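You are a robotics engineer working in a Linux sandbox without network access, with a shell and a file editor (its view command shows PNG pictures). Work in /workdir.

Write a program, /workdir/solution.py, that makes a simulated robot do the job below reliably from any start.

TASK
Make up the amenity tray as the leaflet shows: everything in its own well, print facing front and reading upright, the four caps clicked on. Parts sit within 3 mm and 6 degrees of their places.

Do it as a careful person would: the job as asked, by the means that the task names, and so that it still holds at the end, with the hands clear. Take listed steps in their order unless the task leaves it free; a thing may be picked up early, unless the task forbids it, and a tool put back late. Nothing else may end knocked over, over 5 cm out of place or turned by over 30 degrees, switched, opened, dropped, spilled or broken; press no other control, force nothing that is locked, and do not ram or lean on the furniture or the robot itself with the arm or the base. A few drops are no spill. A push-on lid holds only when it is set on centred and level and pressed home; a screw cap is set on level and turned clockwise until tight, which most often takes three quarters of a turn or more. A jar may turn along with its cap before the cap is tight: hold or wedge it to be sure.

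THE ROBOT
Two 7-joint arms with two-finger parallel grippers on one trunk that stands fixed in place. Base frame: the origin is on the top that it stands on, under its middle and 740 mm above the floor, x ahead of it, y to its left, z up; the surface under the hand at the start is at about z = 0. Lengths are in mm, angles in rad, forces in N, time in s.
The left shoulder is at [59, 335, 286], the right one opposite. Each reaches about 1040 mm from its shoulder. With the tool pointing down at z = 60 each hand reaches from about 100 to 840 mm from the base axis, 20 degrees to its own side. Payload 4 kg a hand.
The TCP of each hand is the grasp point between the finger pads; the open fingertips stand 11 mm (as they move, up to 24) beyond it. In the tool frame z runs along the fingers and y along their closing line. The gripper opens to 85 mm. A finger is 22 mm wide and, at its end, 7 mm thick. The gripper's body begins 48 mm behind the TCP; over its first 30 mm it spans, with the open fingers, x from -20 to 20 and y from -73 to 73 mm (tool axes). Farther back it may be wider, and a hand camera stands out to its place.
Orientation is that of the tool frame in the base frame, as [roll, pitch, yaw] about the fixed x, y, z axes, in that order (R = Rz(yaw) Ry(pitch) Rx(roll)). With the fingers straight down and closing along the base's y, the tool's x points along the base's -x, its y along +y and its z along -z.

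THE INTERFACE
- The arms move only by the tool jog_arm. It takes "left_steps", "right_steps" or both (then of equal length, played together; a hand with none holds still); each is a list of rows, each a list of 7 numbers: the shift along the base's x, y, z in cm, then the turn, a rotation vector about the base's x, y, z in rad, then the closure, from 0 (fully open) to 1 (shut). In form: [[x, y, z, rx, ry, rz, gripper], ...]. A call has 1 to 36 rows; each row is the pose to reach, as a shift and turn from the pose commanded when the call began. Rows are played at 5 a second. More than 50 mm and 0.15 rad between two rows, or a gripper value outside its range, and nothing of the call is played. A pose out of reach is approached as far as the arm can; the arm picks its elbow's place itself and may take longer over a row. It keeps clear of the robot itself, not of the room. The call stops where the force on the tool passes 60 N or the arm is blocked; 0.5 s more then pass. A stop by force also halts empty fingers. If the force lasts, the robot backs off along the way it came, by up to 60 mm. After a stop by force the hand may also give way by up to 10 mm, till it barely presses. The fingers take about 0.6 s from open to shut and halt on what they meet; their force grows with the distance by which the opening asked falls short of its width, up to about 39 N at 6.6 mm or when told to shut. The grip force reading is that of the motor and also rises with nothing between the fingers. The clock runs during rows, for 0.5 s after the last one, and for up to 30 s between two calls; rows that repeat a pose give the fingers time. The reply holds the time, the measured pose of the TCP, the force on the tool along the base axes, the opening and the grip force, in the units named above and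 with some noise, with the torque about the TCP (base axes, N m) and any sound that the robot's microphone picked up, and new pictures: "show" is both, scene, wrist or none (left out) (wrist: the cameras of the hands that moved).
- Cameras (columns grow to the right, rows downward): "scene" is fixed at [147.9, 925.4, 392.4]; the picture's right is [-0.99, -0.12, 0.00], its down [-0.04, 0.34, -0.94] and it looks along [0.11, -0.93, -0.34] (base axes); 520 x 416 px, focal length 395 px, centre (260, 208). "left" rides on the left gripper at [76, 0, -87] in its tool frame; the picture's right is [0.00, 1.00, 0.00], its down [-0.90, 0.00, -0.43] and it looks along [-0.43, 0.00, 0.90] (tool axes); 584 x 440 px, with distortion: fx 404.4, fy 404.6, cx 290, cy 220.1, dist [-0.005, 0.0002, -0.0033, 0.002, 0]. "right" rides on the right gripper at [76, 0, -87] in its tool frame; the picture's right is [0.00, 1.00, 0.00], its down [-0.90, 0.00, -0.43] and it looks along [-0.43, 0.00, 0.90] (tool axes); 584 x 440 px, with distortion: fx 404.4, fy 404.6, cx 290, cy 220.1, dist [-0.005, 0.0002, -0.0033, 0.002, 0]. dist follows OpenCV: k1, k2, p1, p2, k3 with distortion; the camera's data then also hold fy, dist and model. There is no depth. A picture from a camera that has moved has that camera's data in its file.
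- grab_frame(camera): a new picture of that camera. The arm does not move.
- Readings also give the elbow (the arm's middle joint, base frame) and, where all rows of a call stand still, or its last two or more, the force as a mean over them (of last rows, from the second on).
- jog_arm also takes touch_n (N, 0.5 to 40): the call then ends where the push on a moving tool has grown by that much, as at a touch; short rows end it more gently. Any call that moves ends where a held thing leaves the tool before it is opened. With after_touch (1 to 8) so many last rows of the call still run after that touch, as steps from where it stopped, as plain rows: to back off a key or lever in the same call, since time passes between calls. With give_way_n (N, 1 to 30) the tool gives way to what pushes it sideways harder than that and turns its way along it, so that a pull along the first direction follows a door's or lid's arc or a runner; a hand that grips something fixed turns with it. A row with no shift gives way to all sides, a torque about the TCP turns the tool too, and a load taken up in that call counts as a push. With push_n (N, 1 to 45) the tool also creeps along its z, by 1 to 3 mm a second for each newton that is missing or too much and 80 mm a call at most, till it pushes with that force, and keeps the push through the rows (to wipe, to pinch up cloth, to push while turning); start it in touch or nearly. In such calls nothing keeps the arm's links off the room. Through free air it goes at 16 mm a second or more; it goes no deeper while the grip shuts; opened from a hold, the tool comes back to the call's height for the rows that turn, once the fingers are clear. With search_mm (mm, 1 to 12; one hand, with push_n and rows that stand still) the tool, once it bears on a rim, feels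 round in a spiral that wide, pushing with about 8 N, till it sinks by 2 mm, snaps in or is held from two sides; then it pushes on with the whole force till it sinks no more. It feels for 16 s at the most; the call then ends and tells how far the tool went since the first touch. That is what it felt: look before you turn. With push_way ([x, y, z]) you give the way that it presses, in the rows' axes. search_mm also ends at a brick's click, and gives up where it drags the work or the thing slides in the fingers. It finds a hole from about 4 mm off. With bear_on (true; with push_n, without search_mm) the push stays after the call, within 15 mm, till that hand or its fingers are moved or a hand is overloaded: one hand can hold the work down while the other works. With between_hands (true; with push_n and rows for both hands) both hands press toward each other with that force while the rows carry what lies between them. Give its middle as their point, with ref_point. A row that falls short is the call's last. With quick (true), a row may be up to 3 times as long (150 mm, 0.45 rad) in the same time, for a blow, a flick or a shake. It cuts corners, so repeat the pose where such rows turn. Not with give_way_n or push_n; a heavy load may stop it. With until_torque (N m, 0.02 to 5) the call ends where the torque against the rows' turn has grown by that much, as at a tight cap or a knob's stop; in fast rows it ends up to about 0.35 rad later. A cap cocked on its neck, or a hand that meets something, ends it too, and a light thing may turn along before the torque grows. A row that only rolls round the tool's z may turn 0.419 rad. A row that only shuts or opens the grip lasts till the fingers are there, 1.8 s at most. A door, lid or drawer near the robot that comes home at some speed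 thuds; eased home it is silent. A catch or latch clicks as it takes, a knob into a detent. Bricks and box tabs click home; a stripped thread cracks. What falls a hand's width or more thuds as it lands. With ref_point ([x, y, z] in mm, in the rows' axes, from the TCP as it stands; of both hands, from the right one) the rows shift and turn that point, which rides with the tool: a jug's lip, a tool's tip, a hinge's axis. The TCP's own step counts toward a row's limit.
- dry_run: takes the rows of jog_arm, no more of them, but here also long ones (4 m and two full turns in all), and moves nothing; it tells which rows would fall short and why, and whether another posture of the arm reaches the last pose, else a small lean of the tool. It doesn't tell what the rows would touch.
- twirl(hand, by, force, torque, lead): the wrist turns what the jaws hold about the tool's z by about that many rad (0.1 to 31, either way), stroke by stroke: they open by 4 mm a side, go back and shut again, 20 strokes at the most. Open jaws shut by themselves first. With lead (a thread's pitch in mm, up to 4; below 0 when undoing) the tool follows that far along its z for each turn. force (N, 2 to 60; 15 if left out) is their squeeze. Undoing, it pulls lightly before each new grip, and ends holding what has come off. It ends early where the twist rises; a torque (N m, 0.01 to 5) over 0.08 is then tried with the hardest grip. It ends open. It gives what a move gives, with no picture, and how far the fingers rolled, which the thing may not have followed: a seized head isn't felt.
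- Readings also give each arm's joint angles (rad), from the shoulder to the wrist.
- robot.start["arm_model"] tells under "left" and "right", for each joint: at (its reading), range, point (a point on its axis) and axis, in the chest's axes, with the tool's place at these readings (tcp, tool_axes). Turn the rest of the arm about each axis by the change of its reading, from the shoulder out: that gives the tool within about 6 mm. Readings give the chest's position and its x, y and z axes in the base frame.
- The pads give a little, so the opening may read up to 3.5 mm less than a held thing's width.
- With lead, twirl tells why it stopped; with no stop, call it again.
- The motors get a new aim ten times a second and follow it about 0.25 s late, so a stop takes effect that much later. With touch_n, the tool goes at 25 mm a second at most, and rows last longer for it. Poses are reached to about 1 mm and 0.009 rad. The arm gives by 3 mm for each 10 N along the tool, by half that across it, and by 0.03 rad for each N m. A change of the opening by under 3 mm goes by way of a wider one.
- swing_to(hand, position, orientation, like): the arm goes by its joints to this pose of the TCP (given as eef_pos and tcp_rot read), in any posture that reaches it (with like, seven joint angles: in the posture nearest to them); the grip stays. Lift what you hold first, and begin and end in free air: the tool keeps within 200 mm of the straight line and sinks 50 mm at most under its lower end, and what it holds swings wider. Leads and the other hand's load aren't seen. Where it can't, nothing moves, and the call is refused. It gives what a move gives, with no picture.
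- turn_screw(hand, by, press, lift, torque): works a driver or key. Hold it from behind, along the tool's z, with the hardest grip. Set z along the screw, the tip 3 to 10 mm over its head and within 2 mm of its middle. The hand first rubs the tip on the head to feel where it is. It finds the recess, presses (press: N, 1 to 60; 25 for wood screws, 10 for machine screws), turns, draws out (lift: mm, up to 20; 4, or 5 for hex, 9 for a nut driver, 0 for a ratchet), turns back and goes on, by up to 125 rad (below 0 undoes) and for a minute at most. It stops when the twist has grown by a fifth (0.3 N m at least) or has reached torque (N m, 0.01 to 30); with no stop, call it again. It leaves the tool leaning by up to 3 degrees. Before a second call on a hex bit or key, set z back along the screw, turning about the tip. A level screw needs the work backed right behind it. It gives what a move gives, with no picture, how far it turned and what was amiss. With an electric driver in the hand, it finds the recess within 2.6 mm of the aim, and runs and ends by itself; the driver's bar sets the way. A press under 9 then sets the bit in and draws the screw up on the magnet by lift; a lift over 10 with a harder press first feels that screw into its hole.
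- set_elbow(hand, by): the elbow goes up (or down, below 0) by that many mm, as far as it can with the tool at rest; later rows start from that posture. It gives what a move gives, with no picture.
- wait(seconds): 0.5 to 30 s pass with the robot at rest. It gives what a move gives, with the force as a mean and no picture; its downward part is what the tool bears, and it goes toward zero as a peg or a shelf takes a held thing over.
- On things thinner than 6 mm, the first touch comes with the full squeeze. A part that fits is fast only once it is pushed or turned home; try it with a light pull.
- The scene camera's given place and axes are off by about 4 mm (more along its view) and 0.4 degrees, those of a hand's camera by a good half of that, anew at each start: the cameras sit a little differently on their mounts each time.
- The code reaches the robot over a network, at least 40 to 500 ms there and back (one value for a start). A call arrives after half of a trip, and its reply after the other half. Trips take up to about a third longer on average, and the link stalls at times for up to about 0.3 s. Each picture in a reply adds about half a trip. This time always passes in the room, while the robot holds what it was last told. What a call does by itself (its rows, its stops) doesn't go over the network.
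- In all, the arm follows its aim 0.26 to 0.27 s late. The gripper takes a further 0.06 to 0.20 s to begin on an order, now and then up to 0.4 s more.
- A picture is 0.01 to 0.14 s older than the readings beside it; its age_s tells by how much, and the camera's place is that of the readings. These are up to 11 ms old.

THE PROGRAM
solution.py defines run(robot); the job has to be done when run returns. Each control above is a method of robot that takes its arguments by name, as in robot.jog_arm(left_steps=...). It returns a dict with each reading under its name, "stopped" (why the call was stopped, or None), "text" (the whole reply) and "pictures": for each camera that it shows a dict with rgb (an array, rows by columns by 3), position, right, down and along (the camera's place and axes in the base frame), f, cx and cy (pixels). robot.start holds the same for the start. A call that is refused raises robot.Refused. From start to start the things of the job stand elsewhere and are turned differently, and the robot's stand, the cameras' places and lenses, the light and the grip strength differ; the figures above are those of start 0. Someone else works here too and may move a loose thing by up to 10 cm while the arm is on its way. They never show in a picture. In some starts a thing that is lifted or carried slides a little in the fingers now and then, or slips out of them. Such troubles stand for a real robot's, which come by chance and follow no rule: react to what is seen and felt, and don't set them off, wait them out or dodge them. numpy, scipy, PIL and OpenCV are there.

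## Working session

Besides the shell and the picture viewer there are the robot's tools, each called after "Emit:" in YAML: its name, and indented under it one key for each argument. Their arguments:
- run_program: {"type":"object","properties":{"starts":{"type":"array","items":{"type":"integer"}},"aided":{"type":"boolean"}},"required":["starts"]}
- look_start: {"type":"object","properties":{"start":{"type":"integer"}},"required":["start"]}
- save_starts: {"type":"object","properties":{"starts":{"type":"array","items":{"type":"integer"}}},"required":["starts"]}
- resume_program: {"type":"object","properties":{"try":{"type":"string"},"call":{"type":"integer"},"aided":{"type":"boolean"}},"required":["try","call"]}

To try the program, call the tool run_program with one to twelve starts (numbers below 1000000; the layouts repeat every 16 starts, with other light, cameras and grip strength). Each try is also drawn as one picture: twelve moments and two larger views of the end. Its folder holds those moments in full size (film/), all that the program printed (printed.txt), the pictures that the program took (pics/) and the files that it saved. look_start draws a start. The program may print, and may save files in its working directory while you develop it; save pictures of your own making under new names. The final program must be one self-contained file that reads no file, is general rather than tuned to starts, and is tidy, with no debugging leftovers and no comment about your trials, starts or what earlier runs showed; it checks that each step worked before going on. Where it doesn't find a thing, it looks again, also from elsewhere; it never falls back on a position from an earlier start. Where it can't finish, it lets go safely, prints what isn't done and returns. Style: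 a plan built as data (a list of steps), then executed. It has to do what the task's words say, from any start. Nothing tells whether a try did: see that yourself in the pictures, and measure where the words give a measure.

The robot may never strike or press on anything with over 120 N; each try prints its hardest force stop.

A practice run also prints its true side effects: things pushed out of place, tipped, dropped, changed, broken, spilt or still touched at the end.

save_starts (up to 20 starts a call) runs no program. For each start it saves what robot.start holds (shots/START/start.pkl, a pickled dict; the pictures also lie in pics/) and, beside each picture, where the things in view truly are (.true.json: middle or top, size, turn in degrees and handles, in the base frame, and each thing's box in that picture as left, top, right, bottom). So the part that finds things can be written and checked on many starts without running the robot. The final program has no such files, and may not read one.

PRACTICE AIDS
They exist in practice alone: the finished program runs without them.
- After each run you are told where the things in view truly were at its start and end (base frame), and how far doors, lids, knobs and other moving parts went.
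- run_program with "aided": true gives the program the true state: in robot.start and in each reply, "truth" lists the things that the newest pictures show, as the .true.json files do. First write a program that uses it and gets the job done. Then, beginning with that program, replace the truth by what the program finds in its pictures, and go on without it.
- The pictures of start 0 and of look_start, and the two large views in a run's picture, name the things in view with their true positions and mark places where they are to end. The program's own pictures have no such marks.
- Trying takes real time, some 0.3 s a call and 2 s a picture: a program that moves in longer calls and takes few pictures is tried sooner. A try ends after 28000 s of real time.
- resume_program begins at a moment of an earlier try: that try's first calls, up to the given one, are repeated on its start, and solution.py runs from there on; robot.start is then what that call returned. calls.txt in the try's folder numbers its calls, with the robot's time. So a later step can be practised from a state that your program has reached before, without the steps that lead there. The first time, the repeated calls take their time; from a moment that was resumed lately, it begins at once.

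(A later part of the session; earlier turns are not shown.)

```bash
cd /workdir && wc -l src/*.py && cat mk.sh tr.sh pr.sh
```

```text
   199 src/a_head.py
   251 src/b_things.py
   150 src/c_view.py
   139 src/d_fit.py
   160 src/e_find.py
    54 src/e_print.py
   129 src/e_stray.py
   164 src/f_arm.py
   128 src/g_plan.py
   158 src/h_room.py
   472 src/i_job.py
  2004 total
#!/bin/bash
# mk.sh [dev files...] : build solution.py
cd /workdir; cat src/*.py "$@" > solution.py
#!/bin/bash
# tr.sh dir [from [to]] : compact trace
awk -v a=${2:-0} -v b=${3:-99999} '$1>=a && $1<=b' /workdir/runs/$1/trace.txt | sed 's/  */ /g; s/the force on the tool changed by as much as w/touch/; s/array//g; s/\[ /[/g; s/ \]/]/g; s/ ,/,/g; s/-0\. /0 /g; s/ 0\. / 0 /g; s/ 0\. / 0 /g' | cut -c1-200
#!/bin/bash
# pr.sh 012 : troubles of a batch
for d in /workdir/runs/$1_*; do b=$(basename $d); echo "## $b"; /workdir/tr.sh $b | grep -E "PRINT|CRASH" | grep -v "made up" | sed 's/PRINT //' | cut -c1-140 | uniq -c -f2 | sed 's/^ *1 //; s/^ *//' | head -${2:-14}; done
```

```bash
cd /workdir && cat src/i_job.py
```

```text
# ------------------------------------------------------------------ the job

# Where the left hand looks to see its half of the table (x, y, heading, slant); the right one mirrors it.
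SURVEY = [(480, 130, 0.0, 0.2), (500, 520, 0.7, 0.2), (320, 440, 1.6, 0.1), (130, 600, 2.8, 0.25), (150, 140, 3.3, 0.3)]
# Looks at the tray that tell how the camera sits on the hand: heading, place along the tray, distance.
CALIBRATION = [(3.9, 0, 340), (3.0, -60, 240), (1.6, 60, 240), (0.6, -60, 330)]
HEADINGS = (0.0, 2.1, -2.1)
ROUNDS, PATIENCE = 4, 16  # times through the plan, and attempts at a step in one of them


class Job:
    """Carries out the plan, step by step, with one arm at work and the other one parked."""

    def __init__(self, robot, plan):
        self.plan, self.room = plan, Room(plan)
        self.arms = [Arm(robot, side) for side in SHOULDERS]
        self.attempts = 0
        self.view = None
        self.held = None  # the pose of the part in the hand, in the tool frame

    # -------------------------------------------------------------- moving

    def routes(self, arm, start, goal, part=None):
        load = () if part is None else carry(self.held, part.kind.shape.points[::5])
        return clear_routes(arm, start, goal, [TABLE, *self.room.solids(part)], load)

    def has_route(self, arm, start, goal, part=None):
        return next(self.routes(arm, start, goal, part), None) is not None

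    def travel(self, arm, goal, look=False, onward=()):
        """Take a hand to a pose by a clear route, such that it can go on from there to the onward poses."""
        def route():
            routes = itertools.islice(self.routes(arm, arm.aim, goal, self.room.in_hand), 0, 15, 3)
            return next((list(poses) for poses in routes if arm.could_follow(poses, onward)), None)

        poses = arm is self.arm and (goal is arm.rest or arm.twist < 2.0) and route()
        if not poses and goal is not arm.rest:
            self.park()
            self.arm = arm
            self.room.hand_over(arm)
            poses = route()
        if not poses:
            raise NoWay(f"the {arm.side} hand has no clear way")
        stopped = arm.follow([*poses, goal, goal], show="wrist") if look else arm.follow(poses)
        if stopped:
            raise Trouble(stopped)
        if look:
            self.view = View(arm)
        return self.view

    def park(self):
        arm = self.arm
        try:
            self.travel(arm, arm.rest)
        except NoWay:
            arm.line(shift(z=max(arm.rest[2, 3] - arm.aim[2, 3], 0)) @ arm.aim)
        if arm.twist > 0.8 or length((arm.aim - arm.rest)[:3, 3]) > 20:
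            arm.unwind()

    # -------------------------------------------------------------- looking

    def picture(self, rows=1):
        self.arm.follow([self.arm.aim] * rows, show="wrist")
        self.view = View(self.arm)
        return self.view

    def look_from(self, point, stances, suits):
        """Look at a point from the first of these tool poses that is free and whose eye suits."""
        solids = [TABLE, *self.room.solids()]
        points, radii = hand_balls(FULL_OPENING)
        ways = ((arm, pose) for pose in stances for arm in sorted(self.arms, key=lambda arm: arm is not self.arm)
                if arm.outward * point[1] > -250 and arm.reaches(pose) and suits(carry(pose, CAMERA))
                and clearance(carry(pose, points), radii, solids) > 20 and self.has_route(arm, arm.rest, pose))
        for arm, pose in itertools.islice(ways, 6):
            with suppress(NoWay):
                self.room.sight_parts(self.travel(arm, pose, look=True))
                return True
        return False

    def look_at(self, point, heading, distance):
        """Look at a point from above and a little from one side, if a hand can."""
        stances = (looking_at(point, heading + aside, slant, distance + more, roll)
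                   for slant, more, aside, roll in itertools.product(
                       (0.45, 0.25, 0.05), (0, 90), (0, 0.5, -0.5), (0, 1.5, -1.5, np.pi)))
        return self.look_from(point, stances, lambda eye: in_sight(eye, point[None], self.room.fixtures).all())

    def can_read(self, part, eye):
        spots = carry(part.pose, part.kind.lettering.spots[::6, ::6])
        return faces_eye(part, part.pose, eye) and in_sight(eye, spots, self.room.solids(part)).mean() > 0.65

    def look_at_print(self, part, off_front=0.0):
        face = part.pose @ part.kind.lettering.face
        front = np.arctan2(face[1, 1] - 3 * face[1, 2], face[0, 1] - 3 * face[0, 2]) + off_front
        stances = (looking_at(face[:3, 3], front + aside, slant, distance, roll)
                   for aside, roll, slant, distance in itertools.product(
                       (0, 0.35, -0.35, 0.8, -0.8, 2.2, -2.2), (0, 1.2, -1.2, np.pi), (0.7, 0.55, 0.42), (250, 310, 380)))
        return self.look_from(part.middle, stances, lambda eye: self.can_read(part, eye))

    def survey_views(self, distance=510):
        for arm, (x, y, heading, slant) in itertools.product(self.arms, SURVEY):
            with suppress(Trouble):
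                yield self.travel(arm, looking_at((x, y * arm.outward, 0), heading * arm.outward, slant, distance), look=True)

    def survey(self):
        """Look over the whole table, calibrate both cameras on the tray, and find the parts."""
        for self.arm in self.arms:
            self.arm.line(shift(z=max(370 - self.arm.aim[2, 3], 0)) @ self.arm.aim)
            self.park()
        for distance in (510, 560, 470):
            views = list(self.survey_views(distance))
            for arm in self.arms:
                arm.colour_cast = colour_cast([view for view in views if view.arm is arm])
            if self.room.map_out(views) and all(self.calibrate(arm) for arm in self.arms[::-1]):
                for view in views:
                    self.room.sight_parts(view)
                return
        raise Trouble("the tray and the leaflet were not both found")

    def calibrate(self, arm):
        views = []
        for heading, along, distance in CALIBRATION:
            point = carry(self.room.tray, np.array([along * arm.outward, 0, TRAY_TOP]))
            stances = (looking_at(point + Y * arm.outward * nearer, heading * arm.outward, 0.36, distance)
                       for nearer in range(0, 200, 40))
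            with suppress(Trouble, StopIteration):
                views.append(self.travel(arm, next(filter(arm.reaches, stances)), look=True))
        return len(views) > 1 and self.room.sight_tray(views, calibrate=True) > 0.6

    def search(self, part):
        """Look for a part from above where it was last seen, then all over the table; it may have fallen over."""
        room, tried, last = self.room, [], part.last_place
        near_by = (self.view for heading in HEADINGS if last is not None and self.look_at(last, heading, 400))
        for view in itertools.chain(near_by, self.survey_views()):
            room.sight_parts(view)
            if part.in_view and not part.has_fallen:
                return
            spots = [] if last is None else sorted(Evidence(view, part, room).spots(part), key=lambda spot: length(spot - last))
            for spot in ([part.middle] if part.in_view else []) + spots[:3]:
                if all(length(spot - other) > 35 for other in tried):
                    tried.append(spot)
                    if self.inspect(part, spot):
                        return
        if not self.inspect(part, carry(room.goal(part), part.kind.shape.middle)):
            raise OutOfReach("it is nowhere to be seen")

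    def inspect(self, part, spot):
        """Look at a spot from three sides. Tells whether the part is there, in whatever attitude."""
        views = [self.view for heading in HEADINGS if self.look_at(spot, heading, 290)]
        pose = find_tumbled(views, part, spot, self.room) if len(views) > 1 else None
        if pose is not None:
            part.has_fallen = part.inspected = part.in_view = True
            part.pose, part.oriented = pose, False
            part.last_place = part.middle
        return pose is not None

    def read(self, part):
        """Find out which way the print faces, going round the part if need be."""
        doubts, hidden, best, best_mark = lookalikes(part, (0, 120, 240, 60, 180, 300)), [], None, LEGIBLE
        for _ in range(9):
            if not doubts or best_mark > 1.25 * LEGIBLE:
                break
            part.pose = turned_like(part, part.pose, doubts[0])
            doubts = [pose for pose in doubts if print_normal(part, pose) @ print_normal(part, part.pose) < 0.9]
            if not self.look_at_print(part):
                hidden.append(part.pose)
                continue
            if part.pose is None:
                raise Trouble("it is no longer where it was")
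            pose, mark = read_print(self.view, part, self.room.solids(part))
            is_head_on = faces_eye(part, pose, self.view.eye)
            if is_head_on and mark > best_mark:
                best, best_mark = pose, mark
            elif not is_head_on and mark > 0.7 * LEGIBLE:
                doubts.insert(0, pose)
        if best is not None:
            part.pose, part.oriented = best, True
        elif hidden:
            part.pose = turned_like(part, part.pose, hidden[0])
            part.oriented = not part.kind.shape.round and lean_of(part.pose) < 0.8

    def search_tray(self):
        """Look at the tray from high up, and follow it if it has been moved."""
        room = self.room
        if self.look_at(room.tray[:3, 3], 0.0, 480) and room.sight_tray([self.view]) < 0.65:
            room.sight_tray([self.view], find_tray([self.view])[0])

    # -------------------------------------------------------------- handling

    def plan_hold(self, part):
        """A hold that takes the part to its goal or, failing that, to where it can be taken anew."""
        room, goal = self.room, self.room.goal(part)
        direct = [(0, goal)] if part.oriented or not part.kind.lettering else []
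        for style in PICK_STYLES if len(part.failed_holds) < 5 else ():
            hold = choose_hold(self.arms, part, direct + room.stages(part), *style, *room.surroundings(part))
            if hold:
                return hold, hold.target is goal
        part.failed_holds.clear()
        was_moved = self.drag(part)
        part.pose, part.has_fallen = None, True
        raise Trouble("it was drawn aside for a hold") if was_moved else OutOfReach("no hand can get at it")

    def drag(self, part):
        """Draw the part toward open ground, with the shut fingers pressed lightly on top of it, if a hand can."""
        solids, ground = self.room.surroundings(part)
        skin, upward = carry(part.pose, part.kind.shape.skin[0]), part.kind.shape.skin[1] @ part.pose[2, :3]
        tops = sorted(skin[upward > upward.max() - 0.03], key=lambda top: top[2] + 0.15 * length(top - part.middle))

        def freedom(way):
            return sum(clearance(skin + way * t, 0, [solid], 30.0) for solid in solids + ground[1:] for t in (0.3, 0.6, 1))

        def cost(arm, tool, way):
            return sum(stance_cost(arm, shift(*way * t + 4 * Z) @ tool, 0, solids, ground) for t in (0, 1))

        tools = [turn(Z * yaw) @ turn(Y * lean) @ DOWN @ shift(z=-fingertip(0))
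                 for yaw in np.radians(range(0, 360, 45)) for lean in (0, 0.35, -0.35)]
        ways = [way for way in DRAG * compass(12) if self.room.on_table(part.middle + way, 60)]
        for way, top in itertools.product(sorted(ways, key=freedom, reverse=True)[:4], tops[:24:4]):
            arm, tool = min(itertools.product(self.arms, shift(*top) @ tools), key=lambda pair: cost(*pair, way))
            if cost(arm, tool, way) < np.inf:
                self.travel(arm, tool @ shift(z=-STANDOFF), onward=[tool])
                arm.grip(0)
                arm.line(tool @ shift(z=5), touch_n=2)
                arm.line(shift(*way) @ arm.aim, step=3, push_n=4, push_way=[0, 0, -1])
                part.last_place = part.middle + way
                return True
        return False

    def grasp(self, part, hold):
        """Take hold of the part, once the pictures show that it is still there."""
        room, arm, kind = self.room, hold.arm, part.kind
        planned, was_read, tool = part.pose, part.oriented, part.pose @ hold.first
        self.held = inverse(hold.last)
        if not (self.has_route(arm, arm.rest, tool @ shift(z=-STANDOFF))
                and self.has_route(arm, shift(z=LIFT) @ tool, shift(z=LIFT) @ hold.target @ hold.last, part)):
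            raise NoWay(f"the {arm.side} hand would have no clear way with it")
        room.sight_parts(self.travel(arm, tool @ shift(z=-STANDOFF), look=True, onward=[tool]))
        if not part.in_view or distance_between(part, part.pose, planned) > 10 or part.oriented != was_read:
            raise Trouble("it is no longer where it was")
        tool = part.pose @ hold.first
        if stance_cost(arm, tool, hold.opening, *room.surroundings(part)) == np.inf:
            raise Trouble("something is in the way")
        arm.opening = hold.opening
        arm.follow([tool @ shift(z=-STANDOFF)] * 2)
        if arm.line(tool, touch_n=5) and length((arm.pose - tool)[:3, 3]) > 3:
            raise Trouble("the fingers did not get to it")
        arm.settle(tool, Z[None] * fingertip(hold.width), 0.7)
        if fit_resting(self.picture(), part, part.pose, room.solids(part), 1.5)[1] < 0.3:
            raise Trouble("it is not between the fingers")
        pads = carry(tool, PAD + Z * fingertip(hold.width))
        if carry(part.pose, kind.shape.vertices)[:, 2].max() - pads[:, 2].min() < 2.5:  # little of it stands out
            arm.grip(hold.width + 5)
            arm.sink(4, 3, touch_n=2)
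        off = inverse(arm.pose) @ tool
        arm.grip(hold.width - kind.squeeze)
        if not arm.grips_something or abs(arm.read("width") - hold.width + 0.5) > 3:
            raise Trouble(f"the fingers closed to {arm.read('width')} mm")
        self.held = nudge([off[0, 3], 0, off[2, 3], 0, turn_vector(off)[1], 0]) @ self.held
        room.in_hand = part

    def lift(self):
        stopped = self.arm.line(shift(z=LIFT) @ self.arm.aim, step=10)
        if stopped:
            raise Trouble(stopped)

    def measure_load(self, part):
        """See how the part now sits in the fingers."""
        view = self.view
        across = view.tool[:3, 1]
        pinch = standing(0, 0, np.arctan2(-across[0], across[1]))
        pinch[:3, 3] = carry(view.tool, Z * (fingertip(view.opening) - part.kind.bite))
        spread = (0.6, 0.4, 3, 0.003, 0.03, 0.004)
        steady, *slid = (fit_part([view], part, shift(z=-slide) @ view.tool @ self.held, pinch, spread, [])[0]
                         for slide in range(0, 30, 5))
        pad = carry(view.tool, PAD + (0, view.opening / 2 - 1, fingertip(view.opening)))
        slid = [pose for pose in slid if clearance(carry(inverse(pose), pad), 0, part.kind.solids) <= 0]
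        pose = max([steady, *slid], key=lambda pose: height_support(view, part, pose) + 0.2 * (pose is steady))
        self.held = inverse(view.tool) @ pose

    def set_down(self, part, stage=None):
        """Carry the part over its goal or a stage, lower it till it sits, and let go."""
        arm, room = self.arm, self.room

        def goal(up=0.0):
            return shift(z=up) @ (room.goal(part) if stage is None else stage) @ inverse(self.held)

        for tries in range(4):
            self.travel(arm, goal(LIFT), look=True, onward=[goal()])
            self.confirm_load()
            if stage is None or part.kind is not CARD:  # the hold itself tells best how to balance the card on its edge
                self.measure_load(part)
            part.pose = arm.pose @ self.held
            if stage is None and room.sight_tray([self.view]) < 0.3:
                raise Trouble("the tray is not where it was")
            if self.lower(part, goal(), tries, click=part.kind is CAP and stage is None):
                part.pose = goal() @ self.held
                part.last_place = part.middle
                return self.let_go()
            height = (arm.aim - goal())[2, 3]
            arm.line(shift(z=LIFT - min(height, part.kind.sink)) @ arm.aim, step=10)
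            if tries and height > part.kind.sink + 4:
                raise Trouble("it has slid in the fingers, or something is in its place")
        raise Trouble("it does not go in")

    def confirm_load(self):
        if not self.arm.grips_something:
            raise Trouble("it has left the fingers")

    def lower(self, part, goal, tries, click):
        """Go down to the first touch, feel for the way in if it bears on a rim, and click a cap on."""
        arm, depth = self.arm, part.kind.sink

        def height():
            return (arm.pose @ self.held - goal @ self.held)[2, 3]

        corners = carry(self.held, part.kind.shape.vertices)
        levels = carry(goal, corners)[:, 2]
        arm.heard = ""
        arm.line(shift(z=depth + 6) @ goal)
        arm.settle(shift(z=depth + 6) @ goal, corners[levels < levels.min() + 1], 0.45)
        arm.sink(depth + 12, 6, touch_n=2.5)
        if levels.min() < 1:  # the table has no rims
            return True
        allowance = max((0.3 if tries < 2 else 0.7) * depth, height() - 0.8 * depth)  # it may have slid unseen
        if height() > 0.25 * depth:
            self.confirm_load()
            arm.sink(0, 3, search_mm=3 + tries)  # a harder push would tip the part in the fingers
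            if part.kind is BOTTLE and height() < allowance:
                self.turn_to(goal @ self.held)
        for push in (10, 15, 22, 32, 45):
            self.confirm_load()
            if click and height() < allowance + 2 and not self.has_clicked:
                arm.sink(2 * push, push)
        if click:
            arm.sink(2, 1)  # fingers that open under load would lever the cap off again
        return self.has_clicked if click and tries < 3 else height() < allowance

    def turn_to(self, goal):
        """Turn what is held about its own axis, till it faces as the goal does."""
        pose = self.arm.pose @ self.held
        self.arm.line(pose @ turn(Z * yaw_of(goal @ inverse(pose))) @ inverse(self.held))

    @property
    def has_clicked(self):
        return self.arm.heard.rfind("snap") > self.arm.heard.rfind("pop")

    def let_go(self):
        """Open the fingers a little, draw them back, and look."""
        arm = self.arm
        arm.grip(arm.read("width") + RELEASE_PLAY)
        self.room.in_hand = None
        arm.line(arm.aim @ shift(z=-STANDOFF), step=25)
        arm.opening = FULL_OPENING
        self.picture(rows=3)

    def check(self, part):
        """See that the part sits in its place, with its print to the front; where in doubt, look again."""
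        room, twists, seen = self.room, [], None
        degrees_allowed = 4.0 if part.placed else 3.3
        part.placed = True
        for look in range(4):
            part.pose = room.goal(part)
            if look and not (part.kind.lettering and self.look_at_print(part, (0.0, 0.15, -0.15)[look - 1])):
                self.look_at(part.middle, 2.1 * look, 270)
            view, others = self.view, room.obstacles(part, *room.mates(part))
            legible = part.kind.lettering and self.can_read(part, view.eye)
            if share_in_view(view, part, part.pose, others) < 0.6 or part.kind.lettering and not (legible or look):
                continue
            room.sight_tray([view])
            goal = part.pose
            is_covered = part.kind is DISH and any(room.mates(part))
            part.pose, mark = sighting(view, part, goal, others if part.kind is CAP else room.solids(part), 1.0, is_covered)
            if mark < 0.7 or length((part.pose - goal)[:3, 3]) > 3.3:
                continue
            if not legible:
                return
            pose, mark = read_print(view, part, room.solids(part))
            if mark > LEGIBLE:
                twists.append(turn_vector(inverse(goal) @ pose))
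                seen = part.pose = make_pose((goal @ turn(np.median(twists, 0)))[:3, :3], pose[:3, 3])
                if np.degrees(angle_between(seen, goal)) < degrees_allowed - 0.7 * (len(twists) == 1):
                    return
        part.placed = part.in_view = False
        part.pose, part.oriented = seen, seen is not None
        part.has_fallen &= seen is None or lean_of(seen) > 0.3
        raise Trouble("it does not sit in its place" if seen is None else "its print is not to the front")

    def recover(self, part):
        """After a trouble, set down what is still held, and get the hand open and clear."""
        room, arm = self.room, self.arm
        if room.in_hand and arm.grips_something:
            part.pose = arm.pose @ self.held
            opening, surroundings = round(arm.read("width")) + RELEASE_PLAY, room.surroundings(part)
            stages = [(cost + stance_cost(arm, stage @ inverse(self.held), opening, *surroundings), stage)
                      for cost, stage in room.stages(part)]
            for cost, stage in sorted(stages, key=lambda pair: pair[0])[:24:4]:
                with suppress(Trouble):
                    if cost < np.inf and room.in_hand and arm.grips_something:
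                        self.set_down(part, stage)
                        self.search_tray()
        if room.in_hand:
            part.pose = arm.pose @ self.held
            if arm.grips_something:
                arm.line(shift(z=-part.kind.shape.foot(part.pose) - 4) @ arm.aim, step=12, touch_n=3)
            part.last_place, part.pose, part.has_fallen = part.middle * (1, 1, 0) + 15 * Z, None, True
        if self.arm.opening < FULL_OPENING:
            self.let_go()

    # -------------------------------------------------------------- the plan

    def attempt(self, part):
        """Find the part and bring it to its place, or at least to where it is easier to take."""
        self.attempts += 1
        if part.pose is None or part.failed_holds and not part.in_view or part.has_fallen and not part.inspected:
            self.search(part)
        if part.kind.lettering and not part.oriented and not (part.kind.shape.round and lean_of(part.pose) > 0.3):
            self.read(part)
        hold, to_goal = self.plan_hold(part)
        part.failed_holds.append(hold)
        self.grasp(part, hold)
        if to_goal and part.kind is BOTTLE and distance_between(part, part.pose, hold.target) < 8:  # it is in its well
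            self.turn_to(hold.target)
            self.let_go()
        else:
            self.lift()
            self.set_down(part, None if to_goal else hold.target)
        part.failed_holds.clear()
        if "pop" in self.arm.heard and part.kind is CAP and not self.has_clicked:
            raise Trouble("it has popped off again")
        if to_goal:
            self.check(part)
        else:
            part.inspected = not part.kind.hollow
            part.stages_used.append(hold.target)
            self.room.sight_parts(self.view)

    def do(self, part):
        """One step of the plan, tried till its check holds; a step that is done already is only checked."""
        patience = PATIENCE
        while patience > 0:
            patience -= 1
            try:
                self.check(part) if part.placed else self.attempt(part)
            except (Trouble, ValueError) as trouble:  # the latter from a fit with nothing to go by
                print(f"{part.name}: {trouble}")
                patience -= 5 * isinstance(trouble, OutOfReach)
                part.inspected = False
                self.recover(part)
            if part.placed:
                return

    def run(self):
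        """Go through the plan to do each step, then again till all is seen to hold."""
        self.survey()
        for _ in range(ROUNDS):
            attempts = self.attempts
            for part in self.plan:
                if part.rests_on == "tray" or self.room.named(part.rests_on).placed:
                    self.do(part)
            if self.attempts == attempts:
                break
        self.park()


def run(robot):
    plan = make_plan()
    try:
        Job(robot, plan).run()
    except Trouble as trouble:
        print(f"Stopped: {trouble}")
    undone = [part.name for part in plan if not part.placed]
    print(f"Not done: {', '.join(undone)}." if undone else "The tray is made up.")
```

```bash
cd /workdir && cat src/h_room.py src/e_find.py src/e_stray.py
```

```text
# ------------------------------------------------------------------ what is known of the room

class Room:
    """Where the tray, the parts and the fixtures are, as the pictures last showed them."""

    def __init__(self, parts):
        self.parts = parts
        self.tray = self.table = self.in_hand = None
        self.fixtures = ROBOT_BODY + [block(600, 2000, 275).moved(shift(x=880))]  # the leaflet is somewhere there
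        self.card_block = []
        self.tray_seen_by = {}

    def named(self, name):
        return next((part for part in self.parts if part.name == name), None)

    def goal(self, part):
        """Where the part is to end: in its well, or on the part that takes it."""
        under = self.named(part.rests_on)
        return self.tray @ part.place if under is None else under.pose @ inverse(under.place) @ part.place

    @property
    def ground(self):
        return [TABLE, TRAY.moved(self.tray), *self.card_block]

    def bodies(self, *but):
        return [solid for part in self.parts if part not in but for solid in part.solids]

    def obstacles(self, *but):
        return self.fixtures + self.card_block + self.bodies(*but)

    def solids(self, *but):
        return self.obstacles(*but) + ([] if self.tray is None else [TRAY.moved(self.tray)])

    def mates(self, part):
        """The parts that this one rests on or carries when the tray is made up."""
        return [other for other in self.parts if other.placed and (other.name == part.rests_on or other.rests_on == part.name)]

    def surroundings(self, part):
        """What a hand has to keep away from as it handles a part, and what its fingertips may come close to."""
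        mates = self.mates(part)
        return self.fixtures + self.bodies(part, *mates), self.ground + [s for mate in mates for s in mate.solids]

    def free_spots(self, part):
        """Places on the table with room round them, in easy reach of a hand that also reaches the part's goal."""
        spots = MAP_CELLS[::8, ::8].reshape(-1, 3)
        spots = spots[self.on_table(spots, 100) & (spots[:, 0] > 180)]
        strays = [cylinder(120, 0, 90, *other.last_place[:2]) for other in self.parts
                  if other.pose is None and other.last_place is not None]
        room = np.min([solid.distance(spots + 5 * Z) for solid in self.solids(part) + strays], 0)
        goal = carry(self.tray, part.place[:3, 3])
        strain = np.min([np.abs(length((spots - shoulder)[:, :2]) - 430) + 5 * max(length((goal - shoulder)[:2]) - 620, 0)
                         for shoulder in SHOULDERS.values()], 0)
        cost = strain + 0.4 * length(spots - part.middle) - 3 * np.minimum(room, 150)
        cost[room < part.kind.shape.size.max() / 2 + 30] = np.inf
        for _ in range(4):
            spot = spots[np.argmin(cost)]
            if cost.min() < np.inf:
                yield spot
            cost[length(spots - spot) < 200] = np.inf

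    def stages(self, part):
        """Where the part could be set down for a new hold, as pairs of cost and pose; upright is cheapest."""
        stages = [(14 + 30 * holds + 2 * number, standing(*spot[:2], yaw) @ rest)
                  for number, spot in enumerate(self.free_spots(part))
                  for holds, rest in part.kind.rests for yaw in np.radians(range(0, 360, 45))]
        stages = [(cost + sum(15 * (angle_between(pose, used) < 0.9) + 4 * (length((pose - used)[:3, 3]) < 100)
                              for used in part.stages_used), pose) for cost, pose in stages]
        return sorted(stages, key=lambda stage: stage[0])

    def on_table(self, places, margin):
        corners = self.table[:, 0]
        inward = unit(np.roll(corners, -1, 0) - corners)[:, ::-1] * (-1, 1)
        return np.min(places[..., :2] @ inward.T - np.sum(corners * inward, 1), -1) > margin

    def map_out(self, views):
        """Find the table, the wall behind it, the leaflet and the tray. Tells whether they were all seen."""
        tray, tray_mark = find_tray(views)
        leaflet, leaflet_mark = find_leaflet(views)
        if tray_mark < 0.45 or leaflet_mark < 0.35:
            return False
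        self.tray, self.table = tray, find_table(views)
        wall = block(200, 4000, 2000).moved(shift(x=self.table[..., 0].max() + 100))
        self.fixtures = [*ROBOT_BODY, wall, *(solid.moved(leaflet) for solid in LEAFLET_SOLIDS)]
        return True

    def sight_tray(self, views, guess=None, calibrate=False):
        """Measure the tray again. Gives the share of its edges that were found; an even one if too few are in view."""
        guess = self.tray if guess is None else guess
        if sum(view.sees(carry(guess, TRAY_EDGES[0]), self.obstacles(), 10).sum() for view in views) < 35:
            return 0.5
        tray, share = fit_tray(views, guess, self.obstacles(), calibrate)
        if share > 0.5:
            self.move_tray(tray)
            self.tray_seen_by[views[0].arm] = tray
        return share

    def move_tray(self, tray):
        for part in self.parts:
            if part.placed:
                part.pose = tray @ inverse(self.tray) @ part.pose
        self.tray = tray

    def hand_over(self, arm):
        """The arms' readings differ a little, so each one works with the tray as it last saw it itself."""
        tray = self.tray_seen_by.get(arm)
        if tray is not None and length((tray - self.tray)[:3, 3]) < 7:
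            self.move_tray(tray)

    def sight_parts(self, view):
        """Bring the loose parts up to date with a picture."""
        loose = [part for part in self.parts if not part.placed and part is not self.in_hand]
        for sort in dict.fromkeys((part.kind, part.colour) for part in loose):
            self.sight_twins(view, [part for part in loose if (part.kind, part.colour) == sort])

    def sight_twins(self, view, twins):
        """Look for parts that are alike, both where they were and standing anywhere on the table."""
        like, solids = twins[0], self.solids(*twins)
        found, gone = [], []
        for part in twins:
            part.in_view = False
            share = 0 if part.pose is None else share_in_view(view, part, part.pose, self.obstacles(*twins))
            if share > 0.55:
                pose, mark = sighting(view, part, part.pose, solids, 3.0, 0.5 * part.has_fallen)
                found.append((pose, mark + (0.5 if part.has_fallen else 0.15)))
                gone += [part] * int(share > 0.9 and mark < 0.4)
        rest = shift(z=CARD_FOOT if like.kind is CARD else 0)
        for guess in glass_guesses(view, 0.0) if like.kind is GLASS else patch_guesses(view, like, rest):
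            if (any(twin.pose is None or length(twin.middle - guess[:3, 3]) < 180 for twin in twins)
                    and SLAB.moved(self.tray).distance(guess[:3, 3] + Z) > 0
                    and self.has_room(like, guess, solids, 8) and share_in_view(view, like, guess, solids) > 0.7):
                found.append(sighting(view, like, guess, solids))
        for pose, mark in sorted(found, key=lambda pair: -pair[1]):
            if mark >= 1 and twins and self.has_room(like, pose, self.obstacles(*twins, *self.mates(like)), 4):
                middle = carry(pose, like.kind.shape.middle)
                part = min(twins, key=lambda twin: 30 if twin.pose is None else length(twin.middle - middle))
                twins.remove(part)
                self.note(part, pose)
        for part in set(gone) & set(twins):
            part.pose = None

    def has_room(self, part, pose, solids, overlap):
        """Whether the part could be there: over the table, and not inside something else."""
        shape = part.kind.shape
        inner = carry(pose, shape.middle + 0.6 * (shape.points[::3] - shape.middle))
        return self.on_table(inner.mean(0), 0) and clearance(inner, 0, solids) > -overlap

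    def note(self, part, pose):
        """Keep a part's new pose; if it was moved, its print has to be read again."""
        if part.pose is not None:
            pose = turned_like(part, pose, part.pose)
        if part.pose is None or distance_between(part, pose, part.pose) > 10:
            part.oriented = part.inspected = False
        part.pose, part.in_view = pose, True
        part.last_place = part.middle
        if part.kind is CARD and abs(pose[2, 3] - CARD_FOOT) < 0.1 and not part.has_fallen:
            self.card_block = [CARD_BLOCK.moved(pose @ shift(z=-CARD_FOOT))]


# ------------------------------------------------------------------ finding things

CELL = 4.0
AROUND = compass(24)[:, :2]
MAP_CELLS = np.stack(np.meshgrid(np.arange(-100, 900, CELL), np.arange(-1000, 1000, CELL), [0.0], indexing="ij"), -1)[:, :, 0]


def colour_maps(views, names, height):
    """For each cell of the map, the share of the views that show each of these colours there."""
    sums, count = np.zeros((len(names), *MAP_CELLS.shape[:2]), np.float32), 1e-3
    for view in views:
        pixels = view.project(MAP_CELLS + Z * height)
        seen = sample(view.open_field, pixels)
        sums += [sample(view.colour(name), pixels) * seen for name in names]
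        count = count + seen
    return sums / count


def best_match(evidence, pattern, yaws):
    """The standing pose at which a pattern (a function of points in its frame) best matches a map."""
    steps = np.arange(-62, 63) * CELL
    patch = np.stack(np.meshgrid(steps, steps, [0.0], indexing="ij"), -1)[:, :, 0]
    matches = []
    for yaw in yaws:
        kernel = pattern(carry(turn(Z * -yaw), patch)).astype(np.float32)
        match = cv2.filter2D(evidence, -1, kernel / np.abs(kernel).sum(), borderType=cv2.BORDER_CONSTANT)
        matches.append((match.max(), *MAP_CELLS.reshape(-1, 3)[match.argmax(), :2], yaw))
    score, *numbers = max(matches)
    return standing(*numbers), score


def find_tray(views):
    def pattern(points):
        return np.where(TRAY.distance(points + Z * 9) < 0, 1, -1) * (SLAB.distance(points) < 16)

    wood, table, cream = colour_maps(views, ("wood", "table", "cream"), TRAY_TOP)
    return best_match(wood - table - cream, pattern, np.radians(np.arange(0, 360, 2.5)))


def find_leaflet(views):
    """The middle of the leaflet's foot: a strip of paper with the table before it and beside it."""
    def pattern(points):
        x, y = np.abs(points[..., 0]), points[..., 1]
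        return np.where((x < 210) & (y > 0), 1, -1) * (x < 230) * (y > -16) * (y < np.where(x > 190, 50, 16))

    paper, table = colour_maps(views, ("paper", "table"), 8.0)
    return best_match(paper - table, pattern, np.radians(np.arange(-130, -49, 2)))


def find_table(views):
    """The corners of the table top, as a contour in x and y."""
    green = ndimage.binary_opening(colour_maps(views, ["table"], 0.0)[0] > 0.5, iterations=3)
    labels, _ = ndimage.label(green)
    return cv2.convexHull(MAP_CELLS[labels == np.argmax(np.bincount(labels[green]))][:, :2].astype(np.float32))


def extents(pixels):
    """How far a set of pixels reaches in each of the directions round it."""
    return np.max(pixels @ AROUND.T, -2)


def patches(view, part):
    """The extents of the patches of a part's colour."""
    own = cv2.morphologyEx(view.colour(part.colour) * view.open_field, cv2.MORPH_OPEN, np.ones((2, 2)))
    scale = view.focal[0] / view.eye[2]
    mask = cv2.morphologyEx(own, cv2.MORPH_CLOSE, np.ones((int(2 * scale) * 2 + 1,) * 2)).astype(np.uint8)
    hulls = map(cv2.convexHull, cv2.findContours(mask, cv2.RETR_EXTERNAL, cv2.CHAIN_APPROX_SIMPLE)[0])
    face = np.prod(np.sort(part.kind.shape.size)[::2]) * scale ** 2
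    return [extents(hull[:, 0]) for hull in hulls if max(0.1 * face, 40) < cv2.contourArea(hull) < 40 * face]


def patch_misfit(drawn, patch):
    """The shift that lays drawn extents best over a patch's, and by how much they then stand out all round."""
    slide = (patch - drawn) @ AROUND * 2 / len(AROUND)
    return slide, drawn + slide @ AROUND.T - patch


def patch_guesses(view, part, rest):
    """Poses at which the part, resting in this way, would cover a patch of its colour."""
    shape = part.kind.shape
    middle = carry(rest, shape.middle)
    yaws = [0] if shape.round and abs(rest[2, 2]) > 0.99 else np.radians(range(-180, 180 if shape.round else 0, 4))
    for patch in patches(view, part):
        centre = patch_misfit(0, patch)[0]
        place = view.on_level(centre, middle[2])
        poses = np.array([standing(*place[:2], yaw) for yaw in yaws]) @ shift(*-middle[:2]) @ rest
        slides, spare = patch_misfit(extents(view.project(carry(poses, shape.vertices))), patch)
        best = np.argmin(np.mean(np.maximum(spare, -3 * spare), 1))
        size = np.mean(patch)
        if -0.3 * size < np.mean(spare[best]) < 1.3 * size:
            loose = AROUND[np.argmax(spare[best])] * spare[best].max()
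            for end in (0, 1, -1) if length(loose) > 6 else (0,):
                yield shift(*(view.on_level(centre + slides[best] + end * loose, middle[2]) - place)) @ poses[best]


def glass_guesses(view, height):
    """Poses at which a standing glass's faint, darker outline shows on the table."""
    radius, tall = GLASS.shape.size[0] / 2, GLASS.shape.size[2]
    light = cv2.GaussianBlur(view.logs()[1], (0, 0), 1.2)
    plain = cv2.erode(view.colour("table") * view.open_field, np.ones((5, 5)))
    slope = np.dstack(np.gradient(light)[::-1])
    slope *= (plain / np.maximum(length(slope), 0.02))[..., None]
    columns, rows = np.meshgrid(np.arange(0, view.size[0], 3), np.arange(0, view.size[1], 3))
    places = view.on_level(np.dstack([columns, rows]), height + tall / 2) - Z * tall / 2
    score = 0
    for out in compass(24):
        rim_is_outline = (places + out * radius - view.eye) @ out > 0
        points = places + out * radius + Z * tall * rim_is_outline[..., None]
        pixels = view.project(points)
        along = unit(view.project(points + np.cross(out, Z)) - pixels)
        score = score + np.sum(sample(slope, pixels) * along[..., ::-1] * (1, -1), -1) / 24
    return [shift(*place) for place in places[(score > 0.35) & (score == ndimage.maximum_filter(score, 9))]]


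def colour_share(view, part, pose, solids):
    """The share of the part's colour inside its outline, less the share just outside."""
    shape = part.kind.shape
    if part.kind is GLASS and shape.foot(pose) > 3:
        return 1.0  # off the table it has no colour to go by
    points, _, is_outline = shape.edges(carry(inverse(pose), view.eye))
    rim, middle = carry(pose, points[is_outline]), carry(pose, shape.middle)
    sight = unit(middle - view.eye)
    outward = unit(rim - middle - np.outer((rim - middle) @ sight, sight))
    colour = view.colour(part.colour)

    def share(spots):
        seen = view.sees(spots, solids)
        return np.sum(sample(colour, view.project(spots)) * seen) / max(seen.sum(), 0.5 * len(spots))

    inside = share(np.vstack([middle + (rim - middle) * t for t in (0.3, 0.55, 0.7, 0.85)]))
    return inside if part.kind is GLASS else inside - share(rim + 7 * outward)


def share_in_view(view, part, pose, solids):
    """How much of the part's outline this view could show."""
    points, _, is_outline = part.kind.shape.edges(carry(inverse(pose), view.eye))
    return view.sees(carry(pose, points[is_outline]), solids).mean()


def distance_between(part, pose, other):
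    """How far apart the part's corners are in two poses, at the most."""
    return length(carry(pose - other, part.kind.shape.vertices)).max()


def turned_like(part, pose, other):
    """Of the poses that give the part the same outline, the one nearest to another."""
    if part.kind.shape.round:
        return pose @ turn(Z * yaw_of(inverse(pose) @ other))
    return min((pose @ flip for flip in part.kind.shape.flips), key=lambda twin: angle_between(twin, other))


def sighting(view, part, guess, solids, slack=4.0, colour_granted=0.0):
    """The part's pose near a guess, and a mark for it that is 1 or more where it is surely there."""
    pose, support = fit_resting(view, part, guess, solids, slack)
    if support > 0.3 and distance_between(part, pose, guess) > 1.5 * slack:
        pose, support = fit_resting(view, part, pose, solids, slack)
    colour = np.clip(colour_share(view, part, pose, solids) / part.kind.sure[1], colour_granted, 1)
    return pose, colour * support / part.kind.sure[0]


# ------------------------------------------------------------------ finding what has fallen

class Evidence:
    """What a picture tells of a lost part: 1 where it has the part's colour, -1 where not, 0 where it can't tell."""

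    def __init__(self, view, part, room):
        ground = view.on_level(np.dstack(np.meshgrid(*(np.arange(1.5, size, 4) for size in view.size))), 0.0)

        def not_behind(solids):
            free = in_sight(view.eye, ground, [solid.swollen(3) for solid in solids]) & room.on_table(ground, 3)
            return cv2.resize(free.astype(np.float32), tuple(view.size)) * view.open_field

        whitish = part.colour in ("white", "cream")
        unlike = [other for other in room.parts
                  if other.colour != part.colour and not (whitish and (other.kind is BOTTLE or other.colour == "white"))]
        own = view.colour("glass" if part.kind is GLASS else part.colour) * not_behind(room.obstacles(part, *unlike))
        own, telling = cv2.morphologyEx(own, cv2.MORPH_OPEN, np.ones((3, 3))), not_behind(room.obstacles(part))
        if part.kind.lettering:
            near, pale = cv2.dilate(own, np.ones((int(32 * view.focal[0] / view.eye[2]),) * 2)), view.colour("pale")
            own, telling = np.maximum(own, near * pale * telling), telling * (1 - pale)
        self.view, self.own = view, cv2.morphologyEx(own, cv2.MORPH_CLOSE, np.ones((5, 5)))
        self.votes = self.own - (1 - self.own) * telling

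    def spots(self, part):
        """Where patches of the colour lie that are large enough to be the part."""
        _, _, stats, centres = cv2.connectedComponentsWithStats((self.own > 0.5).astype(np.uint8))
        places = self.view.on_level(centres[1:], 18.0)
        areas = stats[1:, cv2.CC_STAT_AREA] * (length(places - self.view.eye) / self.view.focal[0]) ** 2
        return list(places[areas > 0.25 * np.prod(np.sort(part.kind.shape.size)[1:])])


def tumbled_guesses(evidence, part, spot, room):
    """Poses near a spot, in any attitude, at which the part covers its colour in all the pictures; and how well."""
    shape, chance = part.kind.shape, np.random.default_rng(0)
    points, normals = shape.skin[0] - shape.middle, shape.skin[1]

    def fittest(poses, blur):
        """The best of each row of poses (of the part's middle), and their marks."""
        placed = carry(poses, points)
        gap = np.min([solid.distance(placed[..., ::2, :]) for solid in room.ground], (0, -1))
        marks = np.minimum(0.05 * gap, -0.002 * gap)
        least = np.where(SLAB.moved(room.tray).distance(placed) < 0, 0, -1)  # a well may hide what is in it
        for each in evidence:
            facing = np.abs((unit(each.view.eye - poses[..., None, :3, 3]) @ poses[..., :3, :3])[..., 0, :] @ normals.T)
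            votes = sample(cv2.GaussianBlur(each.votes, (0, 0), blur), each.view.project(placed))
            marks += np.mean(np.maximum(votes, least) * facing, -1) * 2 / len(evidence)
        return poses[np.arange(len(poses)), marks.argmax(1)], marks.max(1)

    def stirred(poses, count, step, flat):
        """Rows of poses round each one, the first unchanged; flat ones only slide."""
        steps = chance.normal(size=(len(poses), count, 6)) * step * np.linspace(0, 1.5, count)[:, None]
        steps[..., 3:] = steps[..., 3:] / shape.levers @ np.swapaxes(poses[:, :3, :3], 1, 2)
        steps[..., 2:5] *= not flat
        rows = np.repeat(poses[:, None], count, 1)
        rows[..., :3, :3] = Rotation.from_rotvec(steps[..., 3:].reshape(-1, 3)).as_matrix().reshape(-1, count, 3, 3) @ rows[..., :3, :3]
        rows[..., :3, 3] += steps[..., :3]
        return rows

    def refined(poses, flat):
        poses, marks = fittest(stirred(np.array(poses), 200, np.repeat([10, shape.levers.max()], 3), flat), 4)
        for step in np.geomspace(7, 0.4, 14):
            poses, marks = fittest(stirred(poses, 25 if flat else 60, step, flat), 0.7 + 0.5 * step)
        return list(zip(marks + 0.1 * flat, poses))

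    resting = [shift(*spot[:2], level) @ rest @ shift(*shape.middle) for _, rest in part.kind.rests for level in LEVELS]
    found = refined(resting, flat=True) + refined(shift(*spot) @ QUARTER_TURNS, flat=False)
    found += refined(max(found, key=lambda pair: pair[0])[1] @ QUARTER_TURNS, flat=False)
    return [(mark, pose @ shift(*-shape.middle)) for mark, pose in sorted(found, key=lambda pair: -pair[0])]


def find_tumbled(views, part, spot, room):
    """The pose in which a part lies near a spot, or None if the pictures don't show it there."""
    shape, solids = part.kind.shape, room.solids(part)

    def fitted(pose, slack):
        spread = slack * np.r_[1, 1, 1, (1, 1, not shape.round) / shape.levers]
        pose, support = fit_part(views, part, pose, pose @ shift(*shape.middle), spread, solids)
        return support + 0.05 * (lean_of(at_rest(part, pose) @ inverse(pose)) > 1e-6), pose

    def span(pose):
        return carry(pose, shape.vertices) @ np.array(list(itertools.product((-1, 0, 1), repeat=3))).T

    fits, tried = [], []
    guesses = tumbled_guesses([Evidence(view, part, room) for view in views], part, spot, room)
    if part.pose is not None and length(part.middle - spot) < 20:
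        guesses.insert(0, (0.4, part.pose))
    for mark, guess in guesses:
        if mark > 0.25 and len(tried) < 10 and all(np.abs(span(guess).max(0) - old).max() > 3 for old in tried):
            tried.append(span(guess).max(0))
            support, pose = fitted(guess, 1.5)
            fits.append((support + 0.4 * mark, mark, pose))
    if not fits:
        return None
    _, mark, pose = max(fits, key=lambda fit: fit[0])
    flips = {tuple(np.abs(flip[:3, :3] @ shape.size).round()): flip for flip in shape.flips if not shape.round}
    support, pose = max((fitted(at_rest(part, pose @ flip), 0.7) for flip in [np.eye(4), *flips.values()]), key=lambda pair: pair[0])
    if part.kind.hollow:
        upended = pose @ shift(*shape.middle) @ turn(X * np.pi) @ shift(*-shape.middle)
        pose = max((pose, upended), key=lambda twin: hollow_mark(views, part, twin, solids) + 0.1 * twin[2, 2])
    return at_rest(part, pose) if support > max(part.kind.sure[0] - 0.1, 0.72 - 0.3 * mark) else None


def hollow_mark(views, part, pose, solids):
    """Above zero if the pictures show the edge of the part's hollow where this pose has it, below if they don't."""
    *rings, facing, step = part.kind.hollow
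    spots, mark = carry(pose, np.array(rings)), 0.0
    for view in views:
        seen = view.sees(spots, solids).all(0)
        if seen.mean() > 0.7 and (not facing or facing * unit(view.eye - spots.mean((0, 1))) @ pose[:3, 2] > 0.15):
            lighter, darker = np.log(sample(view.rgb, view.project(spots[:, seen])) + 10)
            mark += np.mean(np.clip((lighter - darker) / step - 0.3, 0, 1)) - 0.2
    return mark


def at_rest(part, pose):
    """The pose laid flat if it nearly lies flat, and a round part's turned so that its x is level."""
    shape = part.kind.shape
    up = pose[2, :3]
    nearest = np.round(0.51 * up / np.abs(up).max())
    if shape.round and not nearest[2]:
        nearest = unit(up * (1, 1, 0))
    if length(np.cross(nearest, up)) < min(0.078, (5 if shape.foot(pose) < 3 else 1.5) / shape.levers.max()):
        pose = pose @ shift(*shape.middle) @ turn(np.cross(nearest, up)) @ shift(*-shape.middle)
    level = min(LEVELS, key=lambda level: abs(level - shape.foot(pose)))
    if abs(level - shape.foot(pose)) < 2 or shape.foot(pose) < 0:
        pose = shift(z=level - shape.foot(pose)) @ pose
    return pose @ turn(Z * np.arctan2(-pose[2, 0], pose[2, 1])) if shape.round else pose
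```

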